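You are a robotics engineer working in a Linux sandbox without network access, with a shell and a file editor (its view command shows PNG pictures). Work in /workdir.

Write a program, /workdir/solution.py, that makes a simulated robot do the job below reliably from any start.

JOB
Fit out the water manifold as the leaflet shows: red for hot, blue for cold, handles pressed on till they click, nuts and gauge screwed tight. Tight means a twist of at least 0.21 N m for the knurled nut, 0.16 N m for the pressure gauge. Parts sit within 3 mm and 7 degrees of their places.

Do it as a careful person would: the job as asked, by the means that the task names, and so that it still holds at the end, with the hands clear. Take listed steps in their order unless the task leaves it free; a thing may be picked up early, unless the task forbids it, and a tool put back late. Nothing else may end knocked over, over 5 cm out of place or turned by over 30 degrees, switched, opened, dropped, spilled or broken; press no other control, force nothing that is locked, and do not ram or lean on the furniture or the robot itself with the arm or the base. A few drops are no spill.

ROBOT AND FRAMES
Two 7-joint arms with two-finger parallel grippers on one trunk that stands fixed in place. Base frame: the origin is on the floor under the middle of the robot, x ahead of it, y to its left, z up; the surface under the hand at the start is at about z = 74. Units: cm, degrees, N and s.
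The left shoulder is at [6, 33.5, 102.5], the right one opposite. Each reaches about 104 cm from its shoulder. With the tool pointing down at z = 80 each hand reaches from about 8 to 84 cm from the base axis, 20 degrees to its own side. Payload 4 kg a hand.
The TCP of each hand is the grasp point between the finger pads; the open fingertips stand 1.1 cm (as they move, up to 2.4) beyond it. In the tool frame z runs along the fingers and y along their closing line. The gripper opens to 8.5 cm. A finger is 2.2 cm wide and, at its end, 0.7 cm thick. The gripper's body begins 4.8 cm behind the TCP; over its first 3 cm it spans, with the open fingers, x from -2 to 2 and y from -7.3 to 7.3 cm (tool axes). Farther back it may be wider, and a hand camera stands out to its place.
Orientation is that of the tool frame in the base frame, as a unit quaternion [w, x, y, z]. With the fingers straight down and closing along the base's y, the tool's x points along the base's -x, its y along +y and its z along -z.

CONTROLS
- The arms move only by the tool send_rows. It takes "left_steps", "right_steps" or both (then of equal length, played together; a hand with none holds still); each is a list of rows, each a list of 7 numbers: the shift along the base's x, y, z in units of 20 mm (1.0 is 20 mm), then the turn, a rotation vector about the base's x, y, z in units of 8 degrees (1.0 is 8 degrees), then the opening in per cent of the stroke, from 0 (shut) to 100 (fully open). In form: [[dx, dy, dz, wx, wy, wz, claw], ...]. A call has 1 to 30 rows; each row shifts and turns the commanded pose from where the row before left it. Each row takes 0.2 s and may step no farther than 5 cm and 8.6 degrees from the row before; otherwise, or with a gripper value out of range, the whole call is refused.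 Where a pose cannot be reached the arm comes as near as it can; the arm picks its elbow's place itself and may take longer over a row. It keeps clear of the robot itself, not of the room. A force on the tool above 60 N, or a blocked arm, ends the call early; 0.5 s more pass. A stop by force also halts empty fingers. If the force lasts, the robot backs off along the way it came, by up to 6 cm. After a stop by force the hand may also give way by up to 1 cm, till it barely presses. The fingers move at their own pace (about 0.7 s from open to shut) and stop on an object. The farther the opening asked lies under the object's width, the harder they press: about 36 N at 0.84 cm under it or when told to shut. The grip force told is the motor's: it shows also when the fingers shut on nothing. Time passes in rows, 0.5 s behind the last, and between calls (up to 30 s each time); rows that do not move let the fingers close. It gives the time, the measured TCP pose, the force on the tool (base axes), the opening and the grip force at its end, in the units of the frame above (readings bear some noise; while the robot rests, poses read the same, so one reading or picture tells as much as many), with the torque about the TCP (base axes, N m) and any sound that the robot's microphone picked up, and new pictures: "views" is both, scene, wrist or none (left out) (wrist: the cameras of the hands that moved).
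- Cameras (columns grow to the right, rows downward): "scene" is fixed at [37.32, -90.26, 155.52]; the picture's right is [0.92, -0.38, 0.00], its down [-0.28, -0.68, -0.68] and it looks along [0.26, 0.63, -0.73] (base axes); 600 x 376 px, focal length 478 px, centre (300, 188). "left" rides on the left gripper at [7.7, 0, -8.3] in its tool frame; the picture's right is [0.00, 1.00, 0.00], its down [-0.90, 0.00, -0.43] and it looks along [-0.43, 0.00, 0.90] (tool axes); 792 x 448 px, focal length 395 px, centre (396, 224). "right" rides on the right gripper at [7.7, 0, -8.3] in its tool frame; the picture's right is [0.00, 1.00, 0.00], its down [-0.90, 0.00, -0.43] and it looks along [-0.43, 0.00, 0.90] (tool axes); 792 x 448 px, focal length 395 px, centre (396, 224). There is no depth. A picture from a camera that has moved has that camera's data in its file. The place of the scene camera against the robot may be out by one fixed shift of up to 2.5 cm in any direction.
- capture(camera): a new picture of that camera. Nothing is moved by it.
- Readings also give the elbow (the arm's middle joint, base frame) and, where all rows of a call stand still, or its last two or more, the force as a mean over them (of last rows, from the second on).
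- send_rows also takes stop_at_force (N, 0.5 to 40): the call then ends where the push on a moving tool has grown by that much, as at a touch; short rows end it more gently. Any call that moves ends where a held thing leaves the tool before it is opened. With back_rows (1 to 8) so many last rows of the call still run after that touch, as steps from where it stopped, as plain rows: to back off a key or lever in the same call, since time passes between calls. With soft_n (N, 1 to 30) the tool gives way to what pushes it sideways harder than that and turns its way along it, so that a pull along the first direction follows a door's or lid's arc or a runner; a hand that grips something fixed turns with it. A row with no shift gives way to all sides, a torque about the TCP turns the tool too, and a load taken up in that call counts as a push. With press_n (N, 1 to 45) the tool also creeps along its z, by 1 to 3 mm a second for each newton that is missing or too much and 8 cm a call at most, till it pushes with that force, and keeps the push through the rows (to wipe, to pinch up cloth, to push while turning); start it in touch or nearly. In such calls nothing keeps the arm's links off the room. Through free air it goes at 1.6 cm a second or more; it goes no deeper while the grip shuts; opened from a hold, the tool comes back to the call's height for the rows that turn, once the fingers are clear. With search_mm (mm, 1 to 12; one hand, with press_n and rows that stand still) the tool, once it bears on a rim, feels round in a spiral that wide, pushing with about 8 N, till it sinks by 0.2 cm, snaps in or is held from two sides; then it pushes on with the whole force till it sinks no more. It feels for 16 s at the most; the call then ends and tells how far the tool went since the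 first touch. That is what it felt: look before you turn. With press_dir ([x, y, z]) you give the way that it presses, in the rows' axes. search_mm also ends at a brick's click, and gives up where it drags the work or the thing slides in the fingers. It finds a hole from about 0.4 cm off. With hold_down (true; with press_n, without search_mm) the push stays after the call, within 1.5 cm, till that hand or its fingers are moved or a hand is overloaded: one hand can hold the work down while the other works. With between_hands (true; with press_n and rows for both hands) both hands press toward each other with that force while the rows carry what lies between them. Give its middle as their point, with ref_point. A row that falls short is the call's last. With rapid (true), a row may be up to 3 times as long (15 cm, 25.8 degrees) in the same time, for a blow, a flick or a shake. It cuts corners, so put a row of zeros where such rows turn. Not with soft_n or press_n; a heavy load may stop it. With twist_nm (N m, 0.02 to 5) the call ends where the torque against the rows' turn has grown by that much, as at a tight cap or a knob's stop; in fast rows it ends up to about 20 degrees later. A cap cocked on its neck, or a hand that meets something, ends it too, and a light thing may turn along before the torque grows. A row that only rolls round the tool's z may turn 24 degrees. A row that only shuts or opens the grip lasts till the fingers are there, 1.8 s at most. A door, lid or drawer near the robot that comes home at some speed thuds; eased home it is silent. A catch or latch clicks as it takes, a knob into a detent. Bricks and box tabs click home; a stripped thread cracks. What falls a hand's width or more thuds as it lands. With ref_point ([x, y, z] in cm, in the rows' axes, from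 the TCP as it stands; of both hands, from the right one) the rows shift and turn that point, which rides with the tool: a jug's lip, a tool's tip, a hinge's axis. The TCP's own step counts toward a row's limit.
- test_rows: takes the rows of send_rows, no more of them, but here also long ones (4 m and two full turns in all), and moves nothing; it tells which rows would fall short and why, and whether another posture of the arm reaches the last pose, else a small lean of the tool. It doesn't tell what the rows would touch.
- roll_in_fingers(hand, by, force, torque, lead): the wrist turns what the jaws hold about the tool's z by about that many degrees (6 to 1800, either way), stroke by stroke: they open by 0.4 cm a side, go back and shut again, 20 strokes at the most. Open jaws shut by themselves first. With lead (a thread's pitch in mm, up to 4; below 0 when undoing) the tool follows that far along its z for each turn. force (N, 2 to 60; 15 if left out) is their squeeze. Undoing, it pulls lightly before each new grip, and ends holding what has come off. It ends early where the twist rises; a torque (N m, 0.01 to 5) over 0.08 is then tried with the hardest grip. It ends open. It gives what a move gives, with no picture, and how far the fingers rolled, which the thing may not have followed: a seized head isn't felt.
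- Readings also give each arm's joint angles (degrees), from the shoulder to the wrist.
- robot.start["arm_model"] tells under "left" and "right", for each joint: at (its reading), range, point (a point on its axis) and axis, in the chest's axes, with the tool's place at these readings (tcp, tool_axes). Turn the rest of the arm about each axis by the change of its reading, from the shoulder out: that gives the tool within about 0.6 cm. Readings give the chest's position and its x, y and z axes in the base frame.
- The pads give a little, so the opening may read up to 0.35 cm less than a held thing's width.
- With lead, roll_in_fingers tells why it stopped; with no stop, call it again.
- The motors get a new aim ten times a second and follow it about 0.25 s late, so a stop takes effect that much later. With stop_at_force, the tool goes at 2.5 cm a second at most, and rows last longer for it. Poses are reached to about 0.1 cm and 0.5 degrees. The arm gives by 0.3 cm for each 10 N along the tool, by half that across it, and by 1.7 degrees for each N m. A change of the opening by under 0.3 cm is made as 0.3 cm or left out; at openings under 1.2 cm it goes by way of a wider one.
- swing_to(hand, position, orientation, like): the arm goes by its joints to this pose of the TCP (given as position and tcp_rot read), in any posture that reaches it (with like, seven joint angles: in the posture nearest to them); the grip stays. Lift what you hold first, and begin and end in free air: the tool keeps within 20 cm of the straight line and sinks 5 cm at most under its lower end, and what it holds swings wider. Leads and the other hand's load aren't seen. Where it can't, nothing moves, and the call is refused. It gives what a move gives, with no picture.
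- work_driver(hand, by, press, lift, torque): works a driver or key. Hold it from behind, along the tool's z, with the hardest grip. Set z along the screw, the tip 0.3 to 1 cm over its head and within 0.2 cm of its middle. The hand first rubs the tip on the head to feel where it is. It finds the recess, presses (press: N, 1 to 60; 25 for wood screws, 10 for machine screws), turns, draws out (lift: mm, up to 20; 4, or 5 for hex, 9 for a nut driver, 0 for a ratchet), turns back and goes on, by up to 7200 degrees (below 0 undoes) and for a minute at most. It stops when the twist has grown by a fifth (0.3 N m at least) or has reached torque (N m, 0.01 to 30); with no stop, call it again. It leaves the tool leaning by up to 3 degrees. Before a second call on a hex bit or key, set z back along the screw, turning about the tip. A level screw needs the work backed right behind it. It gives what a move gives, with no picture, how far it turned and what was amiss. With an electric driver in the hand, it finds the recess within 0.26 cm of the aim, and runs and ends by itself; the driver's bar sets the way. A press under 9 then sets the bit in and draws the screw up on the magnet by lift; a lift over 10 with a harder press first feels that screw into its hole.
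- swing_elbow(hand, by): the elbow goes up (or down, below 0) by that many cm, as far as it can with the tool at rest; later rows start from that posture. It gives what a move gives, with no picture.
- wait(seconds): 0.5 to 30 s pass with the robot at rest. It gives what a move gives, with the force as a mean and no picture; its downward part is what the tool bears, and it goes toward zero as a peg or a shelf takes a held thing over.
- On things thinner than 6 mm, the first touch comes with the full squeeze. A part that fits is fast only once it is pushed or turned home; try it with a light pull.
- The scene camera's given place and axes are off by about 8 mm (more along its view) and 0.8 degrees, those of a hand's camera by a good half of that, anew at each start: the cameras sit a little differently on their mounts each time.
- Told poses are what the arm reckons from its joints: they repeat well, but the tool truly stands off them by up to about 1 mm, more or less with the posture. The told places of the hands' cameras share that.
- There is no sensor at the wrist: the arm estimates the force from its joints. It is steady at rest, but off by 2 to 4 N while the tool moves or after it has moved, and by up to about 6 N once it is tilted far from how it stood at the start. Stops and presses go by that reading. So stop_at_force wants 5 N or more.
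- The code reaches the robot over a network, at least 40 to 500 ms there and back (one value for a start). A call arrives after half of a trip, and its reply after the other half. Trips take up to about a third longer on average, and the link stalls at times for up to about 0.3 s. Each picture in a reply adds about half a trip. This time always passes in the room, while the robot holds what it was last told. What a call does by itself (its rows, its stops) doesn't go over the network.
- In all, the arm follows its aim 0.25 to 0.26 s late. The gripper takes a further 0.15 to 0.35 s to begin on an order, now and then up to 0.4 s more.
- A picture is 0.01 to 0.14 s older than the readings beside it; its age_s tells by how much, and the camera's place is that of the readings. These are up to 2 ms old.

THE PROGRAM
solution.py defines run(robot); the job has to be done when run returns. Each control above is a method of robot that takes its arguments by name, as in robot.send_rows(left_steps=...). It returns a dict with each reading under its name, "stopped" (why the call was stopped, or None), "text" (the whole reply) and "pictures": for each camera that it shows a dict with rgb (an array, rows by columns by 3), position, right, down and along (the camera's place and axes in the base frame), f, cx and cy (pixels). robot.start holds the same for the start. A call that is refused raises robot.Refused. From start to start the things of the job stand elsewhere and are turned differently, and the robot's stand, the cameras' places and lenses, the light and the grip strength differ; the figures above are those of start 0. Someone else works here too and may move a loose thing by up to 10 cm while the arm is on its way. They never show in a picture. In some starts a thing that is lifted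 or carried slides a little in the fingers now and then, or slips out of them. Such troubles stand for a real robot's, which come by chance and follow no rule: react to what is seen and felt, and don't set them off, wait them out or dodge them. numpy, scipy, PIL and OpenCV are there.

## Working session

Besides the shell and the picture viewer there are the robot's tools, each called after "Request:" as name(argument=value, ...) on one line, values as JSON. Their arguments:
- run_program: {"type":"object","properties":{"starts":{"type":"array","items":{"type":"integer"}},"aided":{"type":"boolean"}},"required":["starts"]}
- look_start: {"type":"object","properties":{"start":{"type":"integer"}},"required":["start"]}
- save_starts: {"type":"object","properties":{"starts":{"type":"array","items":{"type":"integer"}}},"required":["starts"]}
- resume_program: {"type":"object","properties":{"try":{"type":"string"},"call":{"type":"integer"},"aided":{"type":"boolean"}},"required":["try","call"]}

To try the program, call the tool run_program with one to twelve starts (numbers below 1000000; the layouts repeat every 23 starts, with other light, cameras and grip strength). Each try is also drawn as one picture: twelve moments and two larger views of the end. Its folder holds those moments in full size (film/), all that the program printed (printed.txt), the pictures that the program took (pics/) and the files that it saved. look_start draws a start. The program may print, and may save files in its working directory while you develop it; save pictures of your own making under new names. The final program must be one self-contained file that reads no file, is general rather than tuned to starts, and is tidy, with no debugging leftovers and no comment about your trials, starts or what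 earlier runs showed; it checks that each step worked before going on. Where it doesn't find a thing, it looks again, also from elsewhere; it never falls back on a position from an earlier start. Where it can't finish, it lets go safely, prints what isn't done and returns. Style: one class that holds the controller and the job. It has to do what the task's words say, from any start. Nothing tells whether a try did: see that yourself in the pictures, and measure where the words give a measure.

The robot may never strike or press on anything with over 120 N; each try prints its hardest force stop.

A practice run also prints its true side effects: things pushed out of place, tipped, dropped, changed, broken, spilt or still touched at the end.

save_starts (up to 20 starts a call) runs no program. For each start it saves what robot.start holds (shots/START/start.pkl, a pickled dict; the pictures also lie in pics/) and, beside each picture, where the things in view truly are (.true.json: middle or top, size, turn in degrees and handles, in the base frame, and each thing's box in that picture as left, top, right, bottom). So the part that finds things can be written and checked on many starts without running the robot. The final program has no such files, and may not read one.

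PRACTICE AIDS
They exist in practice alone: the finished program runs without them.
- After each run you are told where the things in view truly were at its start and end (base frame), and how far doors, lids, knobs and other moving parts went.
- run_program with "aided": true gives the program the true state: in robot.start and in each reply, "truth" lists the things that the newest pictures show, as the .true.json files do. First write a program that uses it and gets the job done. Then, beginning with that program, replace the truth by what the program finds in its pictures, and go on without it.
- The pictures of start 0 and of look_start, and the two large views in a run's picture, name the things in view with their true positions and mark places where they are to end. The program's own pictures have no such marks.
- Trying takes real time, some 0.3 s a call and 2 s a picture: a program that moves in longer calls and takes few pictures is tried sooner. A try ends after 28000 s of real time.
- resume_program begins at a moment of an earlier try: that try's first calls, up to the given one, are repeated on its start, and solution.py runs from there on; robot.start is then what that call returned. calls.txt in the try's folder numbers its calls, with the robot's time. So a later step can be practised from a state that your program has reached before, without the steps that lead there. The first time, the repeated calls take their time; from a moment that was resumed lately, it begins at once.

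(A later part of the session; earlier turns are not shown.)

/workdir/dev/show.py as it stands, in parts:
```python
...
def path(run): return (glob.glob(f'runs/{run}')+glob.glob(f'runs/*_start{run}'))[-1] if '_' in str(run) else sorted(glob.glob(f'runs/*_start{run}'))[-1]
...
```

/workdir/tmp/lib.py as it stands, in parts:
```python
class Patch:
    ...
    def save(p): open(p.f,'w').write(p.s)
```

View /workdir/dev/end042_0.png

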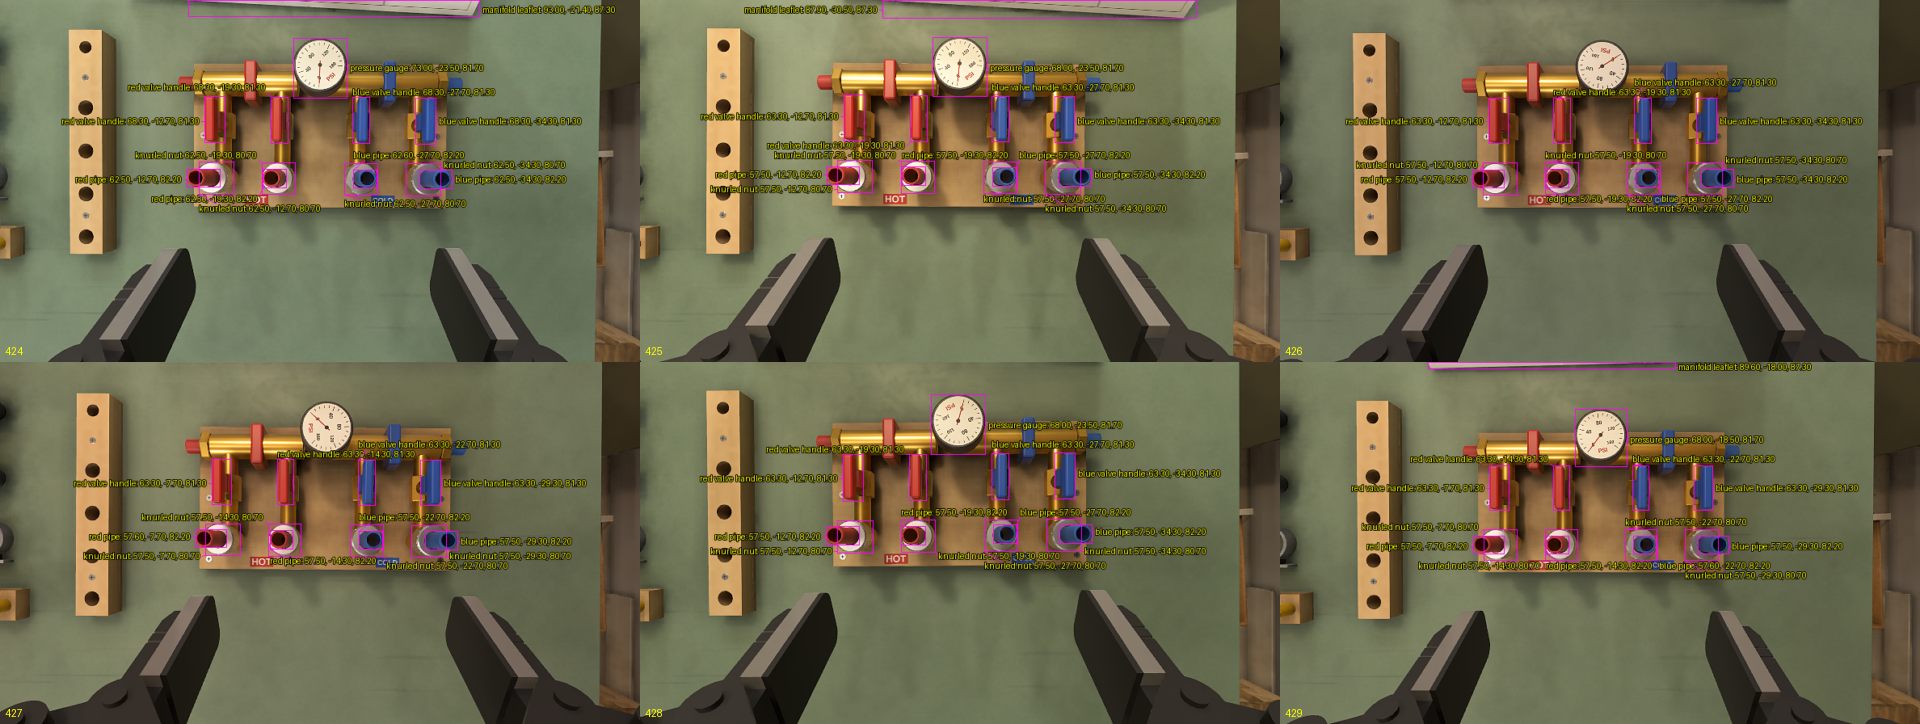

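View /workdir/dev/end042_1.png

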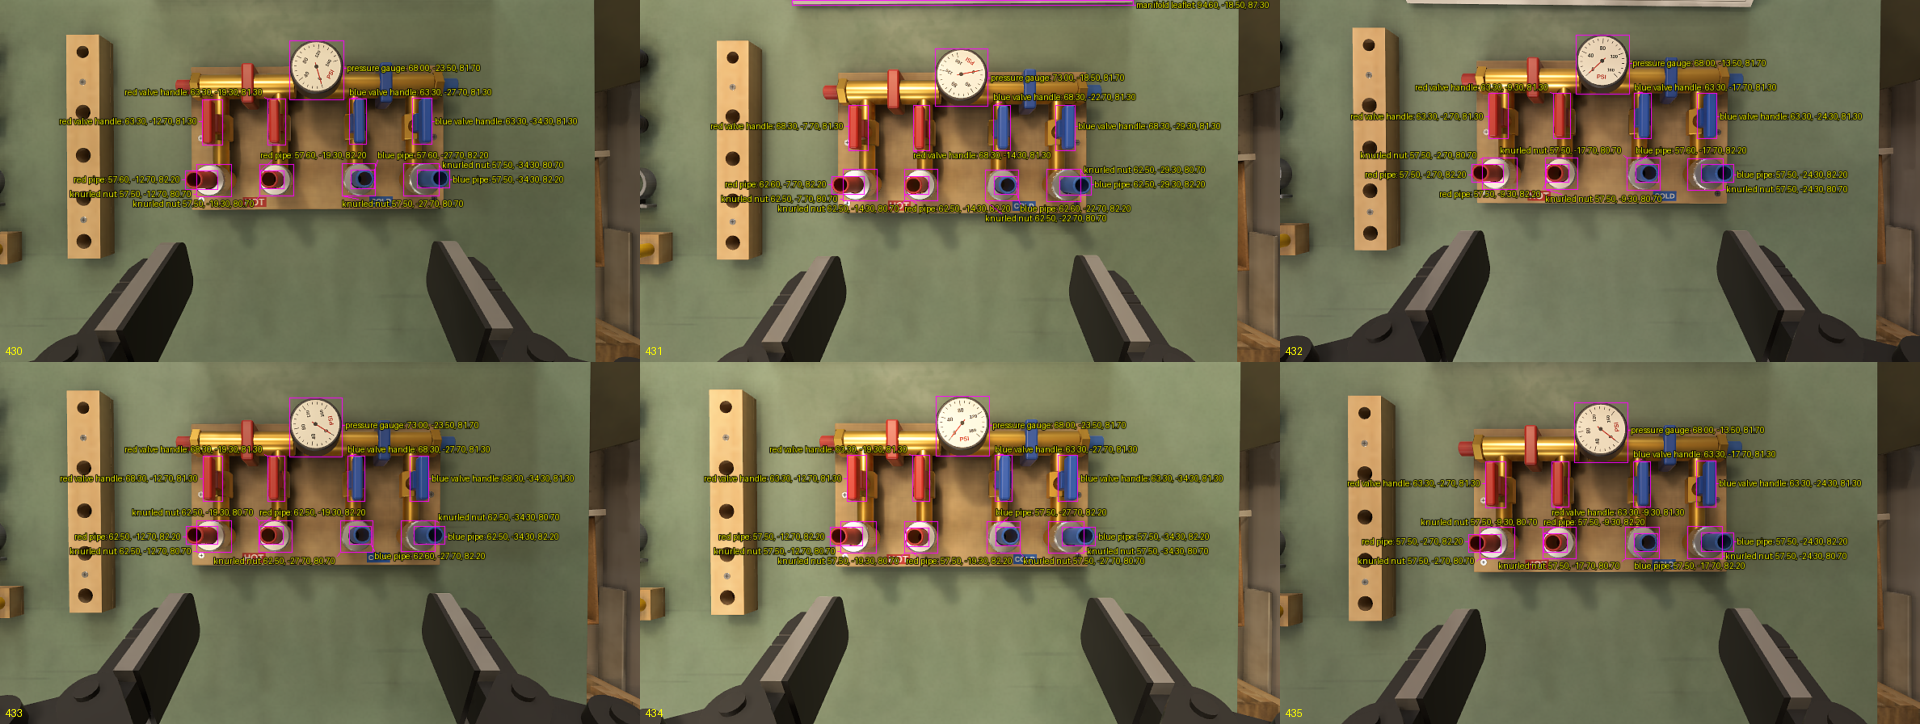

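```bash
cd /workdir; python3 - <<'E'
from PIL import Image, ImageDraw
import glob, json, os
groups=[(424,492,495),(426,259,263),(428,174,178),(429,530,532),(429,604,608),(429,624,627),(431,246,249),(432,179,182),(435,139,143),(435,248,252)]
rows=[]
for s,a,b in groups:
    d=f'runs/042_start{s}'
    ns=sorted(int(os.path.basename(f).split('_')[0]) for f in glob.glob(d+'/pics/*_right.json'))
    before=[n for n in ns if n<a][-2:]
    after=[n for n in ns if n>b][:2]
    print(s,before,a,b,after)
    rows.append((s,d,before+after))
W,H=480,272
for k in range(0,len(rows),5):
    sheet=Image.new('RGB',(W*4,H*5))
    for r,(s,d,ns) in enumerate(rows[k:k+5]):
        for c,n in enumerate(ns):
            f=glob.glob(f'{d}/pics/{n:03d}_right.*g')[0]
            im=Image.open(f).convert('RGB').resize((W,H))
            ImageDraw.Draw(im).text((5,5),f'{s} #{n}',fill=(255,255,0))
            sheet.paste(im,(c*W,r*H))
    sheet.save(f'dev/look042_{k//5}.png')
E
head -5 runs/042_start429/calls.txt; wc -l runs/042_start429/calls.txt; ls runs/042_start429/pics | grep right.json | tr '\n' ' '
```

```text
424 [478, 491] 492 495 [497, 559]
426 [222, 224] 259 263 [265, 328]
428 [158, 159] 174 178 [180, 197]
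429 [517, 529] 530 532 [534, 592]
429 [592, 593] 604 608 [609, 624]
429 [608, 609] 624 627 [628, 685]
431 [205, 206] 246 249 [251, 317]
432 [163, 164] 179 182 [184, 200]
435 [123, 124] 139 143 [145, 161]
435 [233, 234] 248 252 [254, 267]
1 2.0 s swing_to
2 10.1 s swing_to
3 12.2 s send_rows
4 14.5 s send_rows
5 16.8 s send_rows
626 runs/042_start429/calls.txt
000_right.json 004_right.json 005_right.json 006_right.json 008_right.json 009_right.json 010_right.json 012_right.json 013_right.json 014_right.json 016_right.json 017_right.json 019_right.json 022_right.json 023_right.json 025_right.json 030_right.json 050_right.json 069_right.json 070_right.json 086_right.json 103_right.json 121_right.json 124_right.json 144_right.json 162_right.json 163_right.json 177_right.json 191_right.json 208_right.json 209_right.json 271_right.json 272_right.json 285_right.json 287_right.json 301_right.json 302_right.json 318_right.json 319_right.json 333_right.json 334_right.json 348_right.json 349_right.json 364_right.json 366_right.json 380_right.json 381_right.json 395_right.json 396_right.json 458_right.json 459_right.json 516_right.json 517_right.json 529_right.json 530_right.json 531_right.json 532_right.json 534_right.json 592_right.json 593_right.json 604_right.json 607_right.json 608_right.json 609_right.json 624_right.json 626_right.json 627_right.json 628_right.json 685_right.json 
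```

```bash
cd /workdir; sed -n 1,330p solution.py
```

```text
"""Fits out the water manifold as its leaflet shows, with the right arm and its camera.

Lengths are in cm and angles in degrees. A tool pose is a TCP position, a yaw and a pitch: the
fingers always close along a level line, and a positive pitch turns the camera underneath.
"""
from collections import Counter
from contextlib import suppress
from functools import lru_cache
from itertools import chain, islice, product, takewhile
from types import SimpleNamespace as Record

import cv2
import numpy as np
from scipy.spatial.transform import Rotation

UP = np.array([0.0, 0.0, 1.0])
TABLE = 74.0
SHOULDER = np.array([6.0, -33.5, 102.5])
UPPER_ARM, FOREARM, WRIST_TO_TCP = 42.1, 31.4, 30.95
HOME, EASY_POSTURE = np.array([45.0, -40.0, 106.0]), [-9.0, 15.0, 0.0, 90.0, 0.0, 75.0, 0.0]
CAMERA_PLACE = np.array([7.7, 0.0, -8.27])
CAMERA_AXES = np.array([[0.0, -0.9029, -0.4298], [1.0, 0.0, 0.0], [0.0, -0.4298, 0.9029]])

HIDDEN, GREEN, RED, BLUE, WARM, GREY, WHITE, DARK = range(8)

# The map of the work area.
CELL = 0.25
MAP_X, MAP_Y = np.meshgrid(np.arange(15, 115, CELL), np.arange(-75, 45, CELL), indexing="ij")

# Where the camera goes to look over the table: reach and bearing from the shoulder.
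WORK_AREA = ((38, -20), (58, -18), (76, -16), (76, 3), (76, 24), (58, 32), (56, 6), (36, 30))
FRONT_EDGE = ((42, 55), (31, 35), (30, 0))

# The manifold's frame: origin on the table between the outlets, x to the header, y along it.
BRANCHES, CHANNELS = (10.8, 4.2, -4.2, -10.8), (7.5, 0.0, -7.5)
BOARD_TOP, OUTLET_TOP, STEM_TOP = 1.8, 6.45, 6.87
STEM_X, PORT_X = 5.82, 10.53


def turn(axis, degrees):
    """The rotation matrix about the axis "x", "y" or "z"."""
    cos, sin = np.cos(np.radians(degrees)), np.sin(np.radians(degrees))
    return np.array({"x": [[1, 0, 0], [0, cos, -sin], [0, sin, cos]], "y": [[cos, 0, sin], [0, 1, 0], [-sin, 0, cos]],
                     "z": [[cos, -sin, 0], [sin, cos, 0], [0, 0, 1]]}[axis])


@lru_cache(maxsize=4096)
def tool_axes(yaw, pitch):
    return turn("z", yaw) @ turn("y", -pitch) @ np.diag([-1.0, 1.0, -1.0])


def looking_down(eye, yaw):
    """The tool pose at which the hand's camera looks straight down from a point."""
    return eye - tool_axes(yaw, -25.0) @ CAMERA_PLACE, yaw, -25.0


def wrap(degrees):
    return (degrees + 180) % 360 - 180


def azimuth(vector):
    return np.degrees(np.arctan2(vector[1], vector[0]))


def quaternion(axes):
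    return np.roll(Rotation.from_matrix(axes).as_quat(), 1).tolist()


def tip_length(width):
    """How far the fingertips stand beyond the TCP at this opening."""
    return np.interp(width, [0, 2.5, 4, 5.1, 6.5, 7.5, 8.5], [2.4, 2.35, 2.22, 2.05, 1.75, 1.47, 1.1])


def box(x0, x1, y0, y1, z0, z1):
    return np.array([(x, y, z) for x in (x0, x1) for y in (y0, y1) for z in (z0, z1)], float)


def rounded_box(x, y, z0, z1, bevel):
    return np.vstack([box(a - x, x - a, b - y, y - b, z0 + c, z1 - c) for a, b, c in bevel * (1 - np.eye(3))])


def circle(radius, z, x=0.0, y=0.0, count=32):
    angle = np.arange(count) * 2 * np.pi / count
    return np.stack([x + radius * np.cos(angle), y + radius * np.sin(angle), np.full(count, z)], 1)


def cylinder(radius, z0, z1, x=0.0, y=0.0):
    return np.vstack([circle(radius, z0, x, y), circle(radius, z1, x, y)])


def rectangle(x0, x1, y0, y1, z):
    return np.array([(x0, y0, z), (x1, y0, z), (x1, y1, z), (x0, y1, z)], float)


def finger_boxes(width):
    """Both fingers as boxes in the tool frame, from the tips back to the knuckles."""
    half, tip = width / 2, float(tip_length(width))
    boxes = []
    for side in (1, -1):
        for x, y0, y1, z0, z1 in ((1.1, half, half + 0.7, tip - 0.8, tip),
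                                  (1.1, half, half + 1.35, tip - 3.8, tip - 0.8),
                                  (1.4, half + 0.3, half + 2.4, tip - 4.4, tip - 3.4),
                                  (2.0, half + 0.1, half + 1.5, -5.0, tip - 3.9),
                                  (1.4, half + 0.5, half + 3.3, -5.0, tip - 4.3),
                                  (2.0, 0.0, 5.6 + half * 0.4, -9.5, -4.8)):
            boxes.append((-x, x, side * y0, side * y1, z0, z1))
    return boxes


def surface_points(boxes, spacing):
    points = []
    for bounds in boxes:
        ticks = [np.linspace(a, b, int(abs(b - a) / spacing) + 2) for a, b in zip(bounds[::2], bounds[1::2])]
        grid = np.stack(np.meshgrid(*ticks, indexing="ij"), 3)
        shell = np.ones(grid.shape[:3], bool)
        shell[1:-1, 1:-1, 1:-1] = False
        points.append(grid[shell])
    return np.vstack(points)


@lru_cache(maxsize=None)
def hand_points(*widths):
    """Points on the hand at these openings, in the tool frame: those of the pads, and all the rest."""
    fingers = [finger_boxes(width) for width in widths]
    pads = [bounds for boxes in fingers for bounds in boxes if bounds[1] < 1.2]
    links = [bounds for bounds in fingers[-1] if bounds[1] > 1.2]
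    body = [(-3.8, 3.8, -3.8, 3.8, -18, -9.5), (-5.5, -3, -2, 2, -12.6, -8.5), (3, 10, -3, 3, -12, -8.6),
            (3.5, 8, -4.5, 4.5, -18, -13.5)]
    return surface_points(pads, 0.45), np.vstack([surface_points(links, 1.0), surface_points(body, 1.5),
                                                  surface_points([(-4.8, 4.8, -4.8, 4.8, -37, -18)], 3.0)])


def posture(place, yaw, pitch, longest=72.6):
    """With the elbow up: the yaw as the wrist has to count it, and how strained the arm is (inf: no way)."""
    axes = tool_axes(yaw, pitch)
    span = place - WRIST_TO_TCP * axes[:, 2] - SHOULDER
    length, bearing = np.linalg.norm(span), azimuth(span)
    if not 27 < length < longest or abs(bearing) > 80:
        return yaw, np.inf
    droop = np.arccos((length ** 2 + FOREARM ** 2 - UPPER_ARM ** 2) / (2 * length * FOREARM))
    forearm = turn("z", bearing) @ turn("y", np.degrees(droop - np.arcsin(span[2] / length)))[:, 0]
    x, y, z = forearm @ axes
    bend, roll = np.degrees(np.arccos(np.clip(z, -1, 1))), np.degrees(np.arctan2(y, x))
    strain = max(0, length - 69) / 3 + max(0, bend - 95) / 15 + max(0, 30 - bend) / 10 + (roll / 120) ** 4
    yaw = 180 + bearing + roll + wrap(yaw - 180 - bearing - roll)
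    return yaw, strain if 14 < bend < 114 and abs(roll) < 158 else np.inf


def manifold_solids():
    """The manifold as convex solids in its own frame, the board first."""
    solids = [box(-3.5, 13.5, -15, 15, 0, BOARD_TOP), box(9.1, 11.9, -15.9, 15.9, 2.4, 5.1),
              cylinder(1.1, 4, OUTLET_TOP, PORT_X)]
    for y in BRANCHES:
        solids += [box(0, 10, y - 0.9, y + 0.9, 2, 4.6), box(4.5, 7.1, y - 1.2, y + 1.2, 2, 5.0),
                   cylinder(0.7, 5, STEM_TOP, STEM_X, y), cylinder(1.25, 2, OUTLET_TOP, 0, y)]
    return solids + [box(8.3, 12.7, y - 0.6, y + 0.6, 1.8, 5.7) for y in (7.5, -7.5)]


def painted_solids(side):
    """The manifold's own red or blue bits on one side: collar, supply pipe and label."""
    return [box(x0, x1, side * y0, side * y1, z0, z1) for x0, x1, y0, y1, z0, z1 in
            ((8.2, 12.8, 6.8, 8.2, 1.8, 5.8), (9.6, 11.4, 14, 16.2, 2.8, 4.8), (-3.2, -2, 6.1, 8.9, 1.8, 1.8))]


def manifold_rims():
    """The manifold's sharp level edges: first those that are easy to tell apart, then the rest."""
    bold = [rectangle(-3.5, 13.5, -15, 15, BOARD_TOP), rectangle(-3.2, -2.03, 6.14, 8.91, BOARD_TOP),
            rectangle(-3.2, -2.03, -8.91, -6.14, BOARD_TOP)]
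    fine = [circle(radius, OUTLET_TOP, PORT_X) for radius in (1.05, 0.7)]
    for y in BRANCHES:
        fine += [circle(1.21, OUTLET_TOP, 0, y), circle(0.83, OUTLET_TOP, 0, y),
                 rectangle(STEM_X - 0.42, STEM_X + 0.42, y - 0.25, y + 0.25, STEM_TOP)]
    return [(rim, 1) for rim in bold], [(rim, 1) for rim in fine]


def rings(z, *radii):
    return [(circle(radius, z), np.sign(z)) for radius in radii]


def tilts(axis, *angles):
    return [turn(axis, angle) for angle in angles]


# Each thing about its middle, z up as fitted: its convex solids, and its rims with the side that
# they face. "shade" is how far its edges are told by brightness as well as by colour, "rests" are the
# ways in which it can lie on a level top, "area" is what it covers in a picture (cm2).
SHAPES = {
    "slab": Record(solids=manifold_solids()[:1], rims=[], shade=0.0),
    "board": Record(solids=[], rims=manifold_rims()[0], shade=0.3),
    "manifold": Record(solids=[], rims=sum(manifold_rims(), []), shade=0.3),
    "handle": Record(solids=[box(-2.2, 2.2, -0.5, 0.5, 0.05, 1.25), box(-0.95, 0.95, -0.8, 0.8, -1.25, 0.05)],
                     rims=[], shade=0.05, rests=tilts("x", 103, 0, 180) + tilts("y", 37), area=(2.5, 14)),
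    "gauge": Record(solids=[cylinder(2.5, 0.3, 2.3), cylinder(0.8, -0.9, 0.3), cylinder(0.62, -2.3, -0.9)],
                    rims=rings(2.3, 2.25), shade=0.3, rests=tilts("x", 0, 52, 90, 180), area=(7, 36)),
    "pipe": Record(solids=[cylinder(0.8, -3.5, 3.5)], rims=[], shade=0.05, rests=tilts("x", 0, 90), area=(1.5, 18)),
    "ferrule": Record(solids=[cylinder(1.09, -0.5, 0.5)], rims=rings(0.5, 0.85) + rings(-0.5, 0.85),
                      shade=0.2, rests=tilts("x", 0, 90), area=(1.2, 7.5)),
    "nut": Record(solids=[cylinder(1.58, -1.2, 1.2)], rims=rings(1.2, 0.86) + rings(-1.2, 1.25),
                  shade=0.4, rests=tilts("x", 0, 90, 180), area=(3, 17)),
}
COLOURS = {"red": (RED,), "blue": (BLUE,), "brass": (WARM,), "plain": (GREY, WHITE, DARK)}
KINDS = {"red": ("handle", "pipe"), "blue": ("handle", "pipe"), "brass": ("ferrule",), "plain": ("nut", "gauge")}
RACK_FLOOR, RACK_TOP, CLUTTER_TOP = 0.6, 3.0, 6.5

# How each part is handled. "grip": the height on it that the pads take, "depth": how far the tips
# reach past that, "slant": the most that the tool may lean from its axis when it is fitted, "seat":
# its middle's height once put on, "entry": how far above that it first meets its mate, "leeway": how
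# far short of its seat it is surely on, "screw": how far it then goes down its thread, "twists": the
# torque to tighten it with, and the least that will do if the pads slip at that (N m).
PARTS = {
    "handle": Record(grip=0.65, depth=0.5, slant=0, seat=7.3, entry=0.82, leeway=0.45, screw=0, twists=()),
    "gauge": Record(grip=1.3, depth=1.0, slant=45, seat=8.2, entry=0.55, leeway=0.42, screw=0.5, twists=(0.4, 0.28)),
    "pipe": Record(grip=2.2, depth=1.2, slant=50, seat=8.2, entry=1.75, leeway=0.9, screw=0, twists=()),
    "ferrule": Record(grip=0.15, depth=0.5, slant=50, seat=7.0, entry=5.2, leeway=0.9, screw=0, twists=()),
    "nut": Record(grip=0.5, depth=0.7, slant=50, seat=7.2, entry=5.7, leeway=0.6, screw=0.5, twists=(0.45, 0.32)),
}
THREAD_PITCH = 0.165

# Scores of a find: worth a try if there is no better one, good enough, beyond doubt.
LIKELY, SURE, CERTAIN = 0.52, 0.66, 0.78

# Ever tighter ways to take a part: the room kept round the pads and round the rest of the hand,
# and how much wider than the part the fingers open.
SQUEEZES = (Record(pads=0.5, body=0.75, play=1.6, cost=0.0), Record(pads=0.25, body=0.5, play=0.9, cost=1.5),
            Record(pads=0.0, body=0.25, play=0.6, cost=5.0))
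BARELY = Record(pads=0.0, body=0.0, play=0.4, cost=7.0)
PITCHES = (0, -4, -8, -12, -16, -24, -32, -39, -45, -50, -54, -58, 8, 16, 24, 32, 39, 45)


def placed(thing, points):
    """Points of a thing's own frame in the base frame."""
    return thing.centre + points @ thing.axes.T


def corners(part):
    return placed(part, np.vstack(SHAPES[part.kind].solids))


def lean(part):
    return np.degrees(np.arccos(np.clip(part.axes[2, 2], -1, 1)))


def topples(part):
    """Whether a part that is let go like this falls over, to lie a better way."""
    low, high = {"handle": (115, 150), "ferrule": (10, 55)}.get(part.kind, (0, 0))
    return low < lean(part) < high


def visible_solids(part):
    """A part's solids as they show: a handle is rounded, an upright nut mirrors the table, a pipe stands in a hole."""
    if part.kind == "handle":
        return [rounded_box(2.2, 0.5, 0.05, 1.25, 0.17), rounded_box(0.9, 0.77, -1.25, 0.1, 0.05)]
    if part.kind == "nut" and abs(part.axes[2, 2]) > 0.9:
        return [cylinder(1.48, 1.1, 1.2) * np.sign(part.axes[2, 2])]
    if part.kind == "pipe" and abs(part.axes[2, 2]) > 0.9:
        return [cylinder(0.8, -1.3, 3.5) * np.sign(part.axes[2, 2])]
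    return SHAPES[part.kind].solids


def posed(part, **changes):
    return Record(**{**vars(part), **changes})


def resting(part, height):
    """The part moved up or down till it rests at this height."""
    return posed(part, centre=part.centre + UP * (height - corners(part)[:, 2].min()))


def disc(radius):
    return cv2.getStructuringElement(cv2.MORPH_ELLIPSE, (2 * round(radius / CELL) + 1,) * 2)


def widened(layer, radius):
    """A layer of the map with all that stands out on it grown by a radius."""
    return cv2.dilate(layer.astype(np.float32), disc(radius)).astype(layer.dtype)


def opened(cells, radius):
    """Cells of the map, less those patches and strips that a disc does not fit in."""
    return cv2.morphologyEx(cells.astype(np.uint8), cv2.MORPH_OPEN, disc(radius)) > 0


def cell_of(points):
    """The map's cells under some points, as an index."""
    row = np.clip(np.round((points[..., 0] - MAP_X[0, 0]) / CELL), 0, MAP_X.shape[0] - 1)
    column = np.clip(np.round((points[..., 1] - MAP_Y[0, 0]) / CELL), 0, MAP_X.shape[1] - 1)
    return row.astype(int), column.astype(int)


def upper_hull(x, y):
    """The indices of the points that a string stretched over them touches."""
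    kept = []
    for index in range(len(x)):
        while len(kept) > 1 and ((y[index] - y[kept[-2]]) * (x[kept[-1]] - x[kept[-2]])
                                 >= (y[kept[-1]] - y[kept[-2]]) * (x[index] - x[kept[-2]]) - 1e-6):
            kept.pop()
        kept.append(index)
    return np.array(kept)


def footprint(points):
    """The map's cells under a convex solid."""
    mask = np.zeros(MAP_X.shape, np.uint8)
    ManifoldFitter.paint(mask, ((points[:, :2] - [MAP_X[0, 0], MAP_Y[0, 0]]) / CELL)[:, ::-1], 1)
    return mask > 0


class ManifoldFitter:
    """The right arm's controller and the job that it does."""

    def __init__(self, robot):
        self.robot = robot
        self.troubles = (RuntimeError, robot.Refused)
        self.reading = robot.start
        self.claw = 100.0
        self.mount = Record(place=CAMERA_PLACE.copy(), axes=CAMERA_AXES.copy())
        self.table_chroma = None
        self.manifold, self.hot_side = None, 1
        self.table = self.board = self.covered = self.rack = self.clutter = self.strangers = np.zeros(MAP_X.shape, bool)
        self.solid_heights = np.full(MAP_X.shape, TABLE, np.float32)
        self.loose, self.fitted, self.open_sites, self.misses = [], [], [], []
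        self.held = None
        self.heard = ""

    # ---------------------------------------------------------------- moving

    @property
    def tcp(self):
        return np.array(self.reading["right_position"], float)
```

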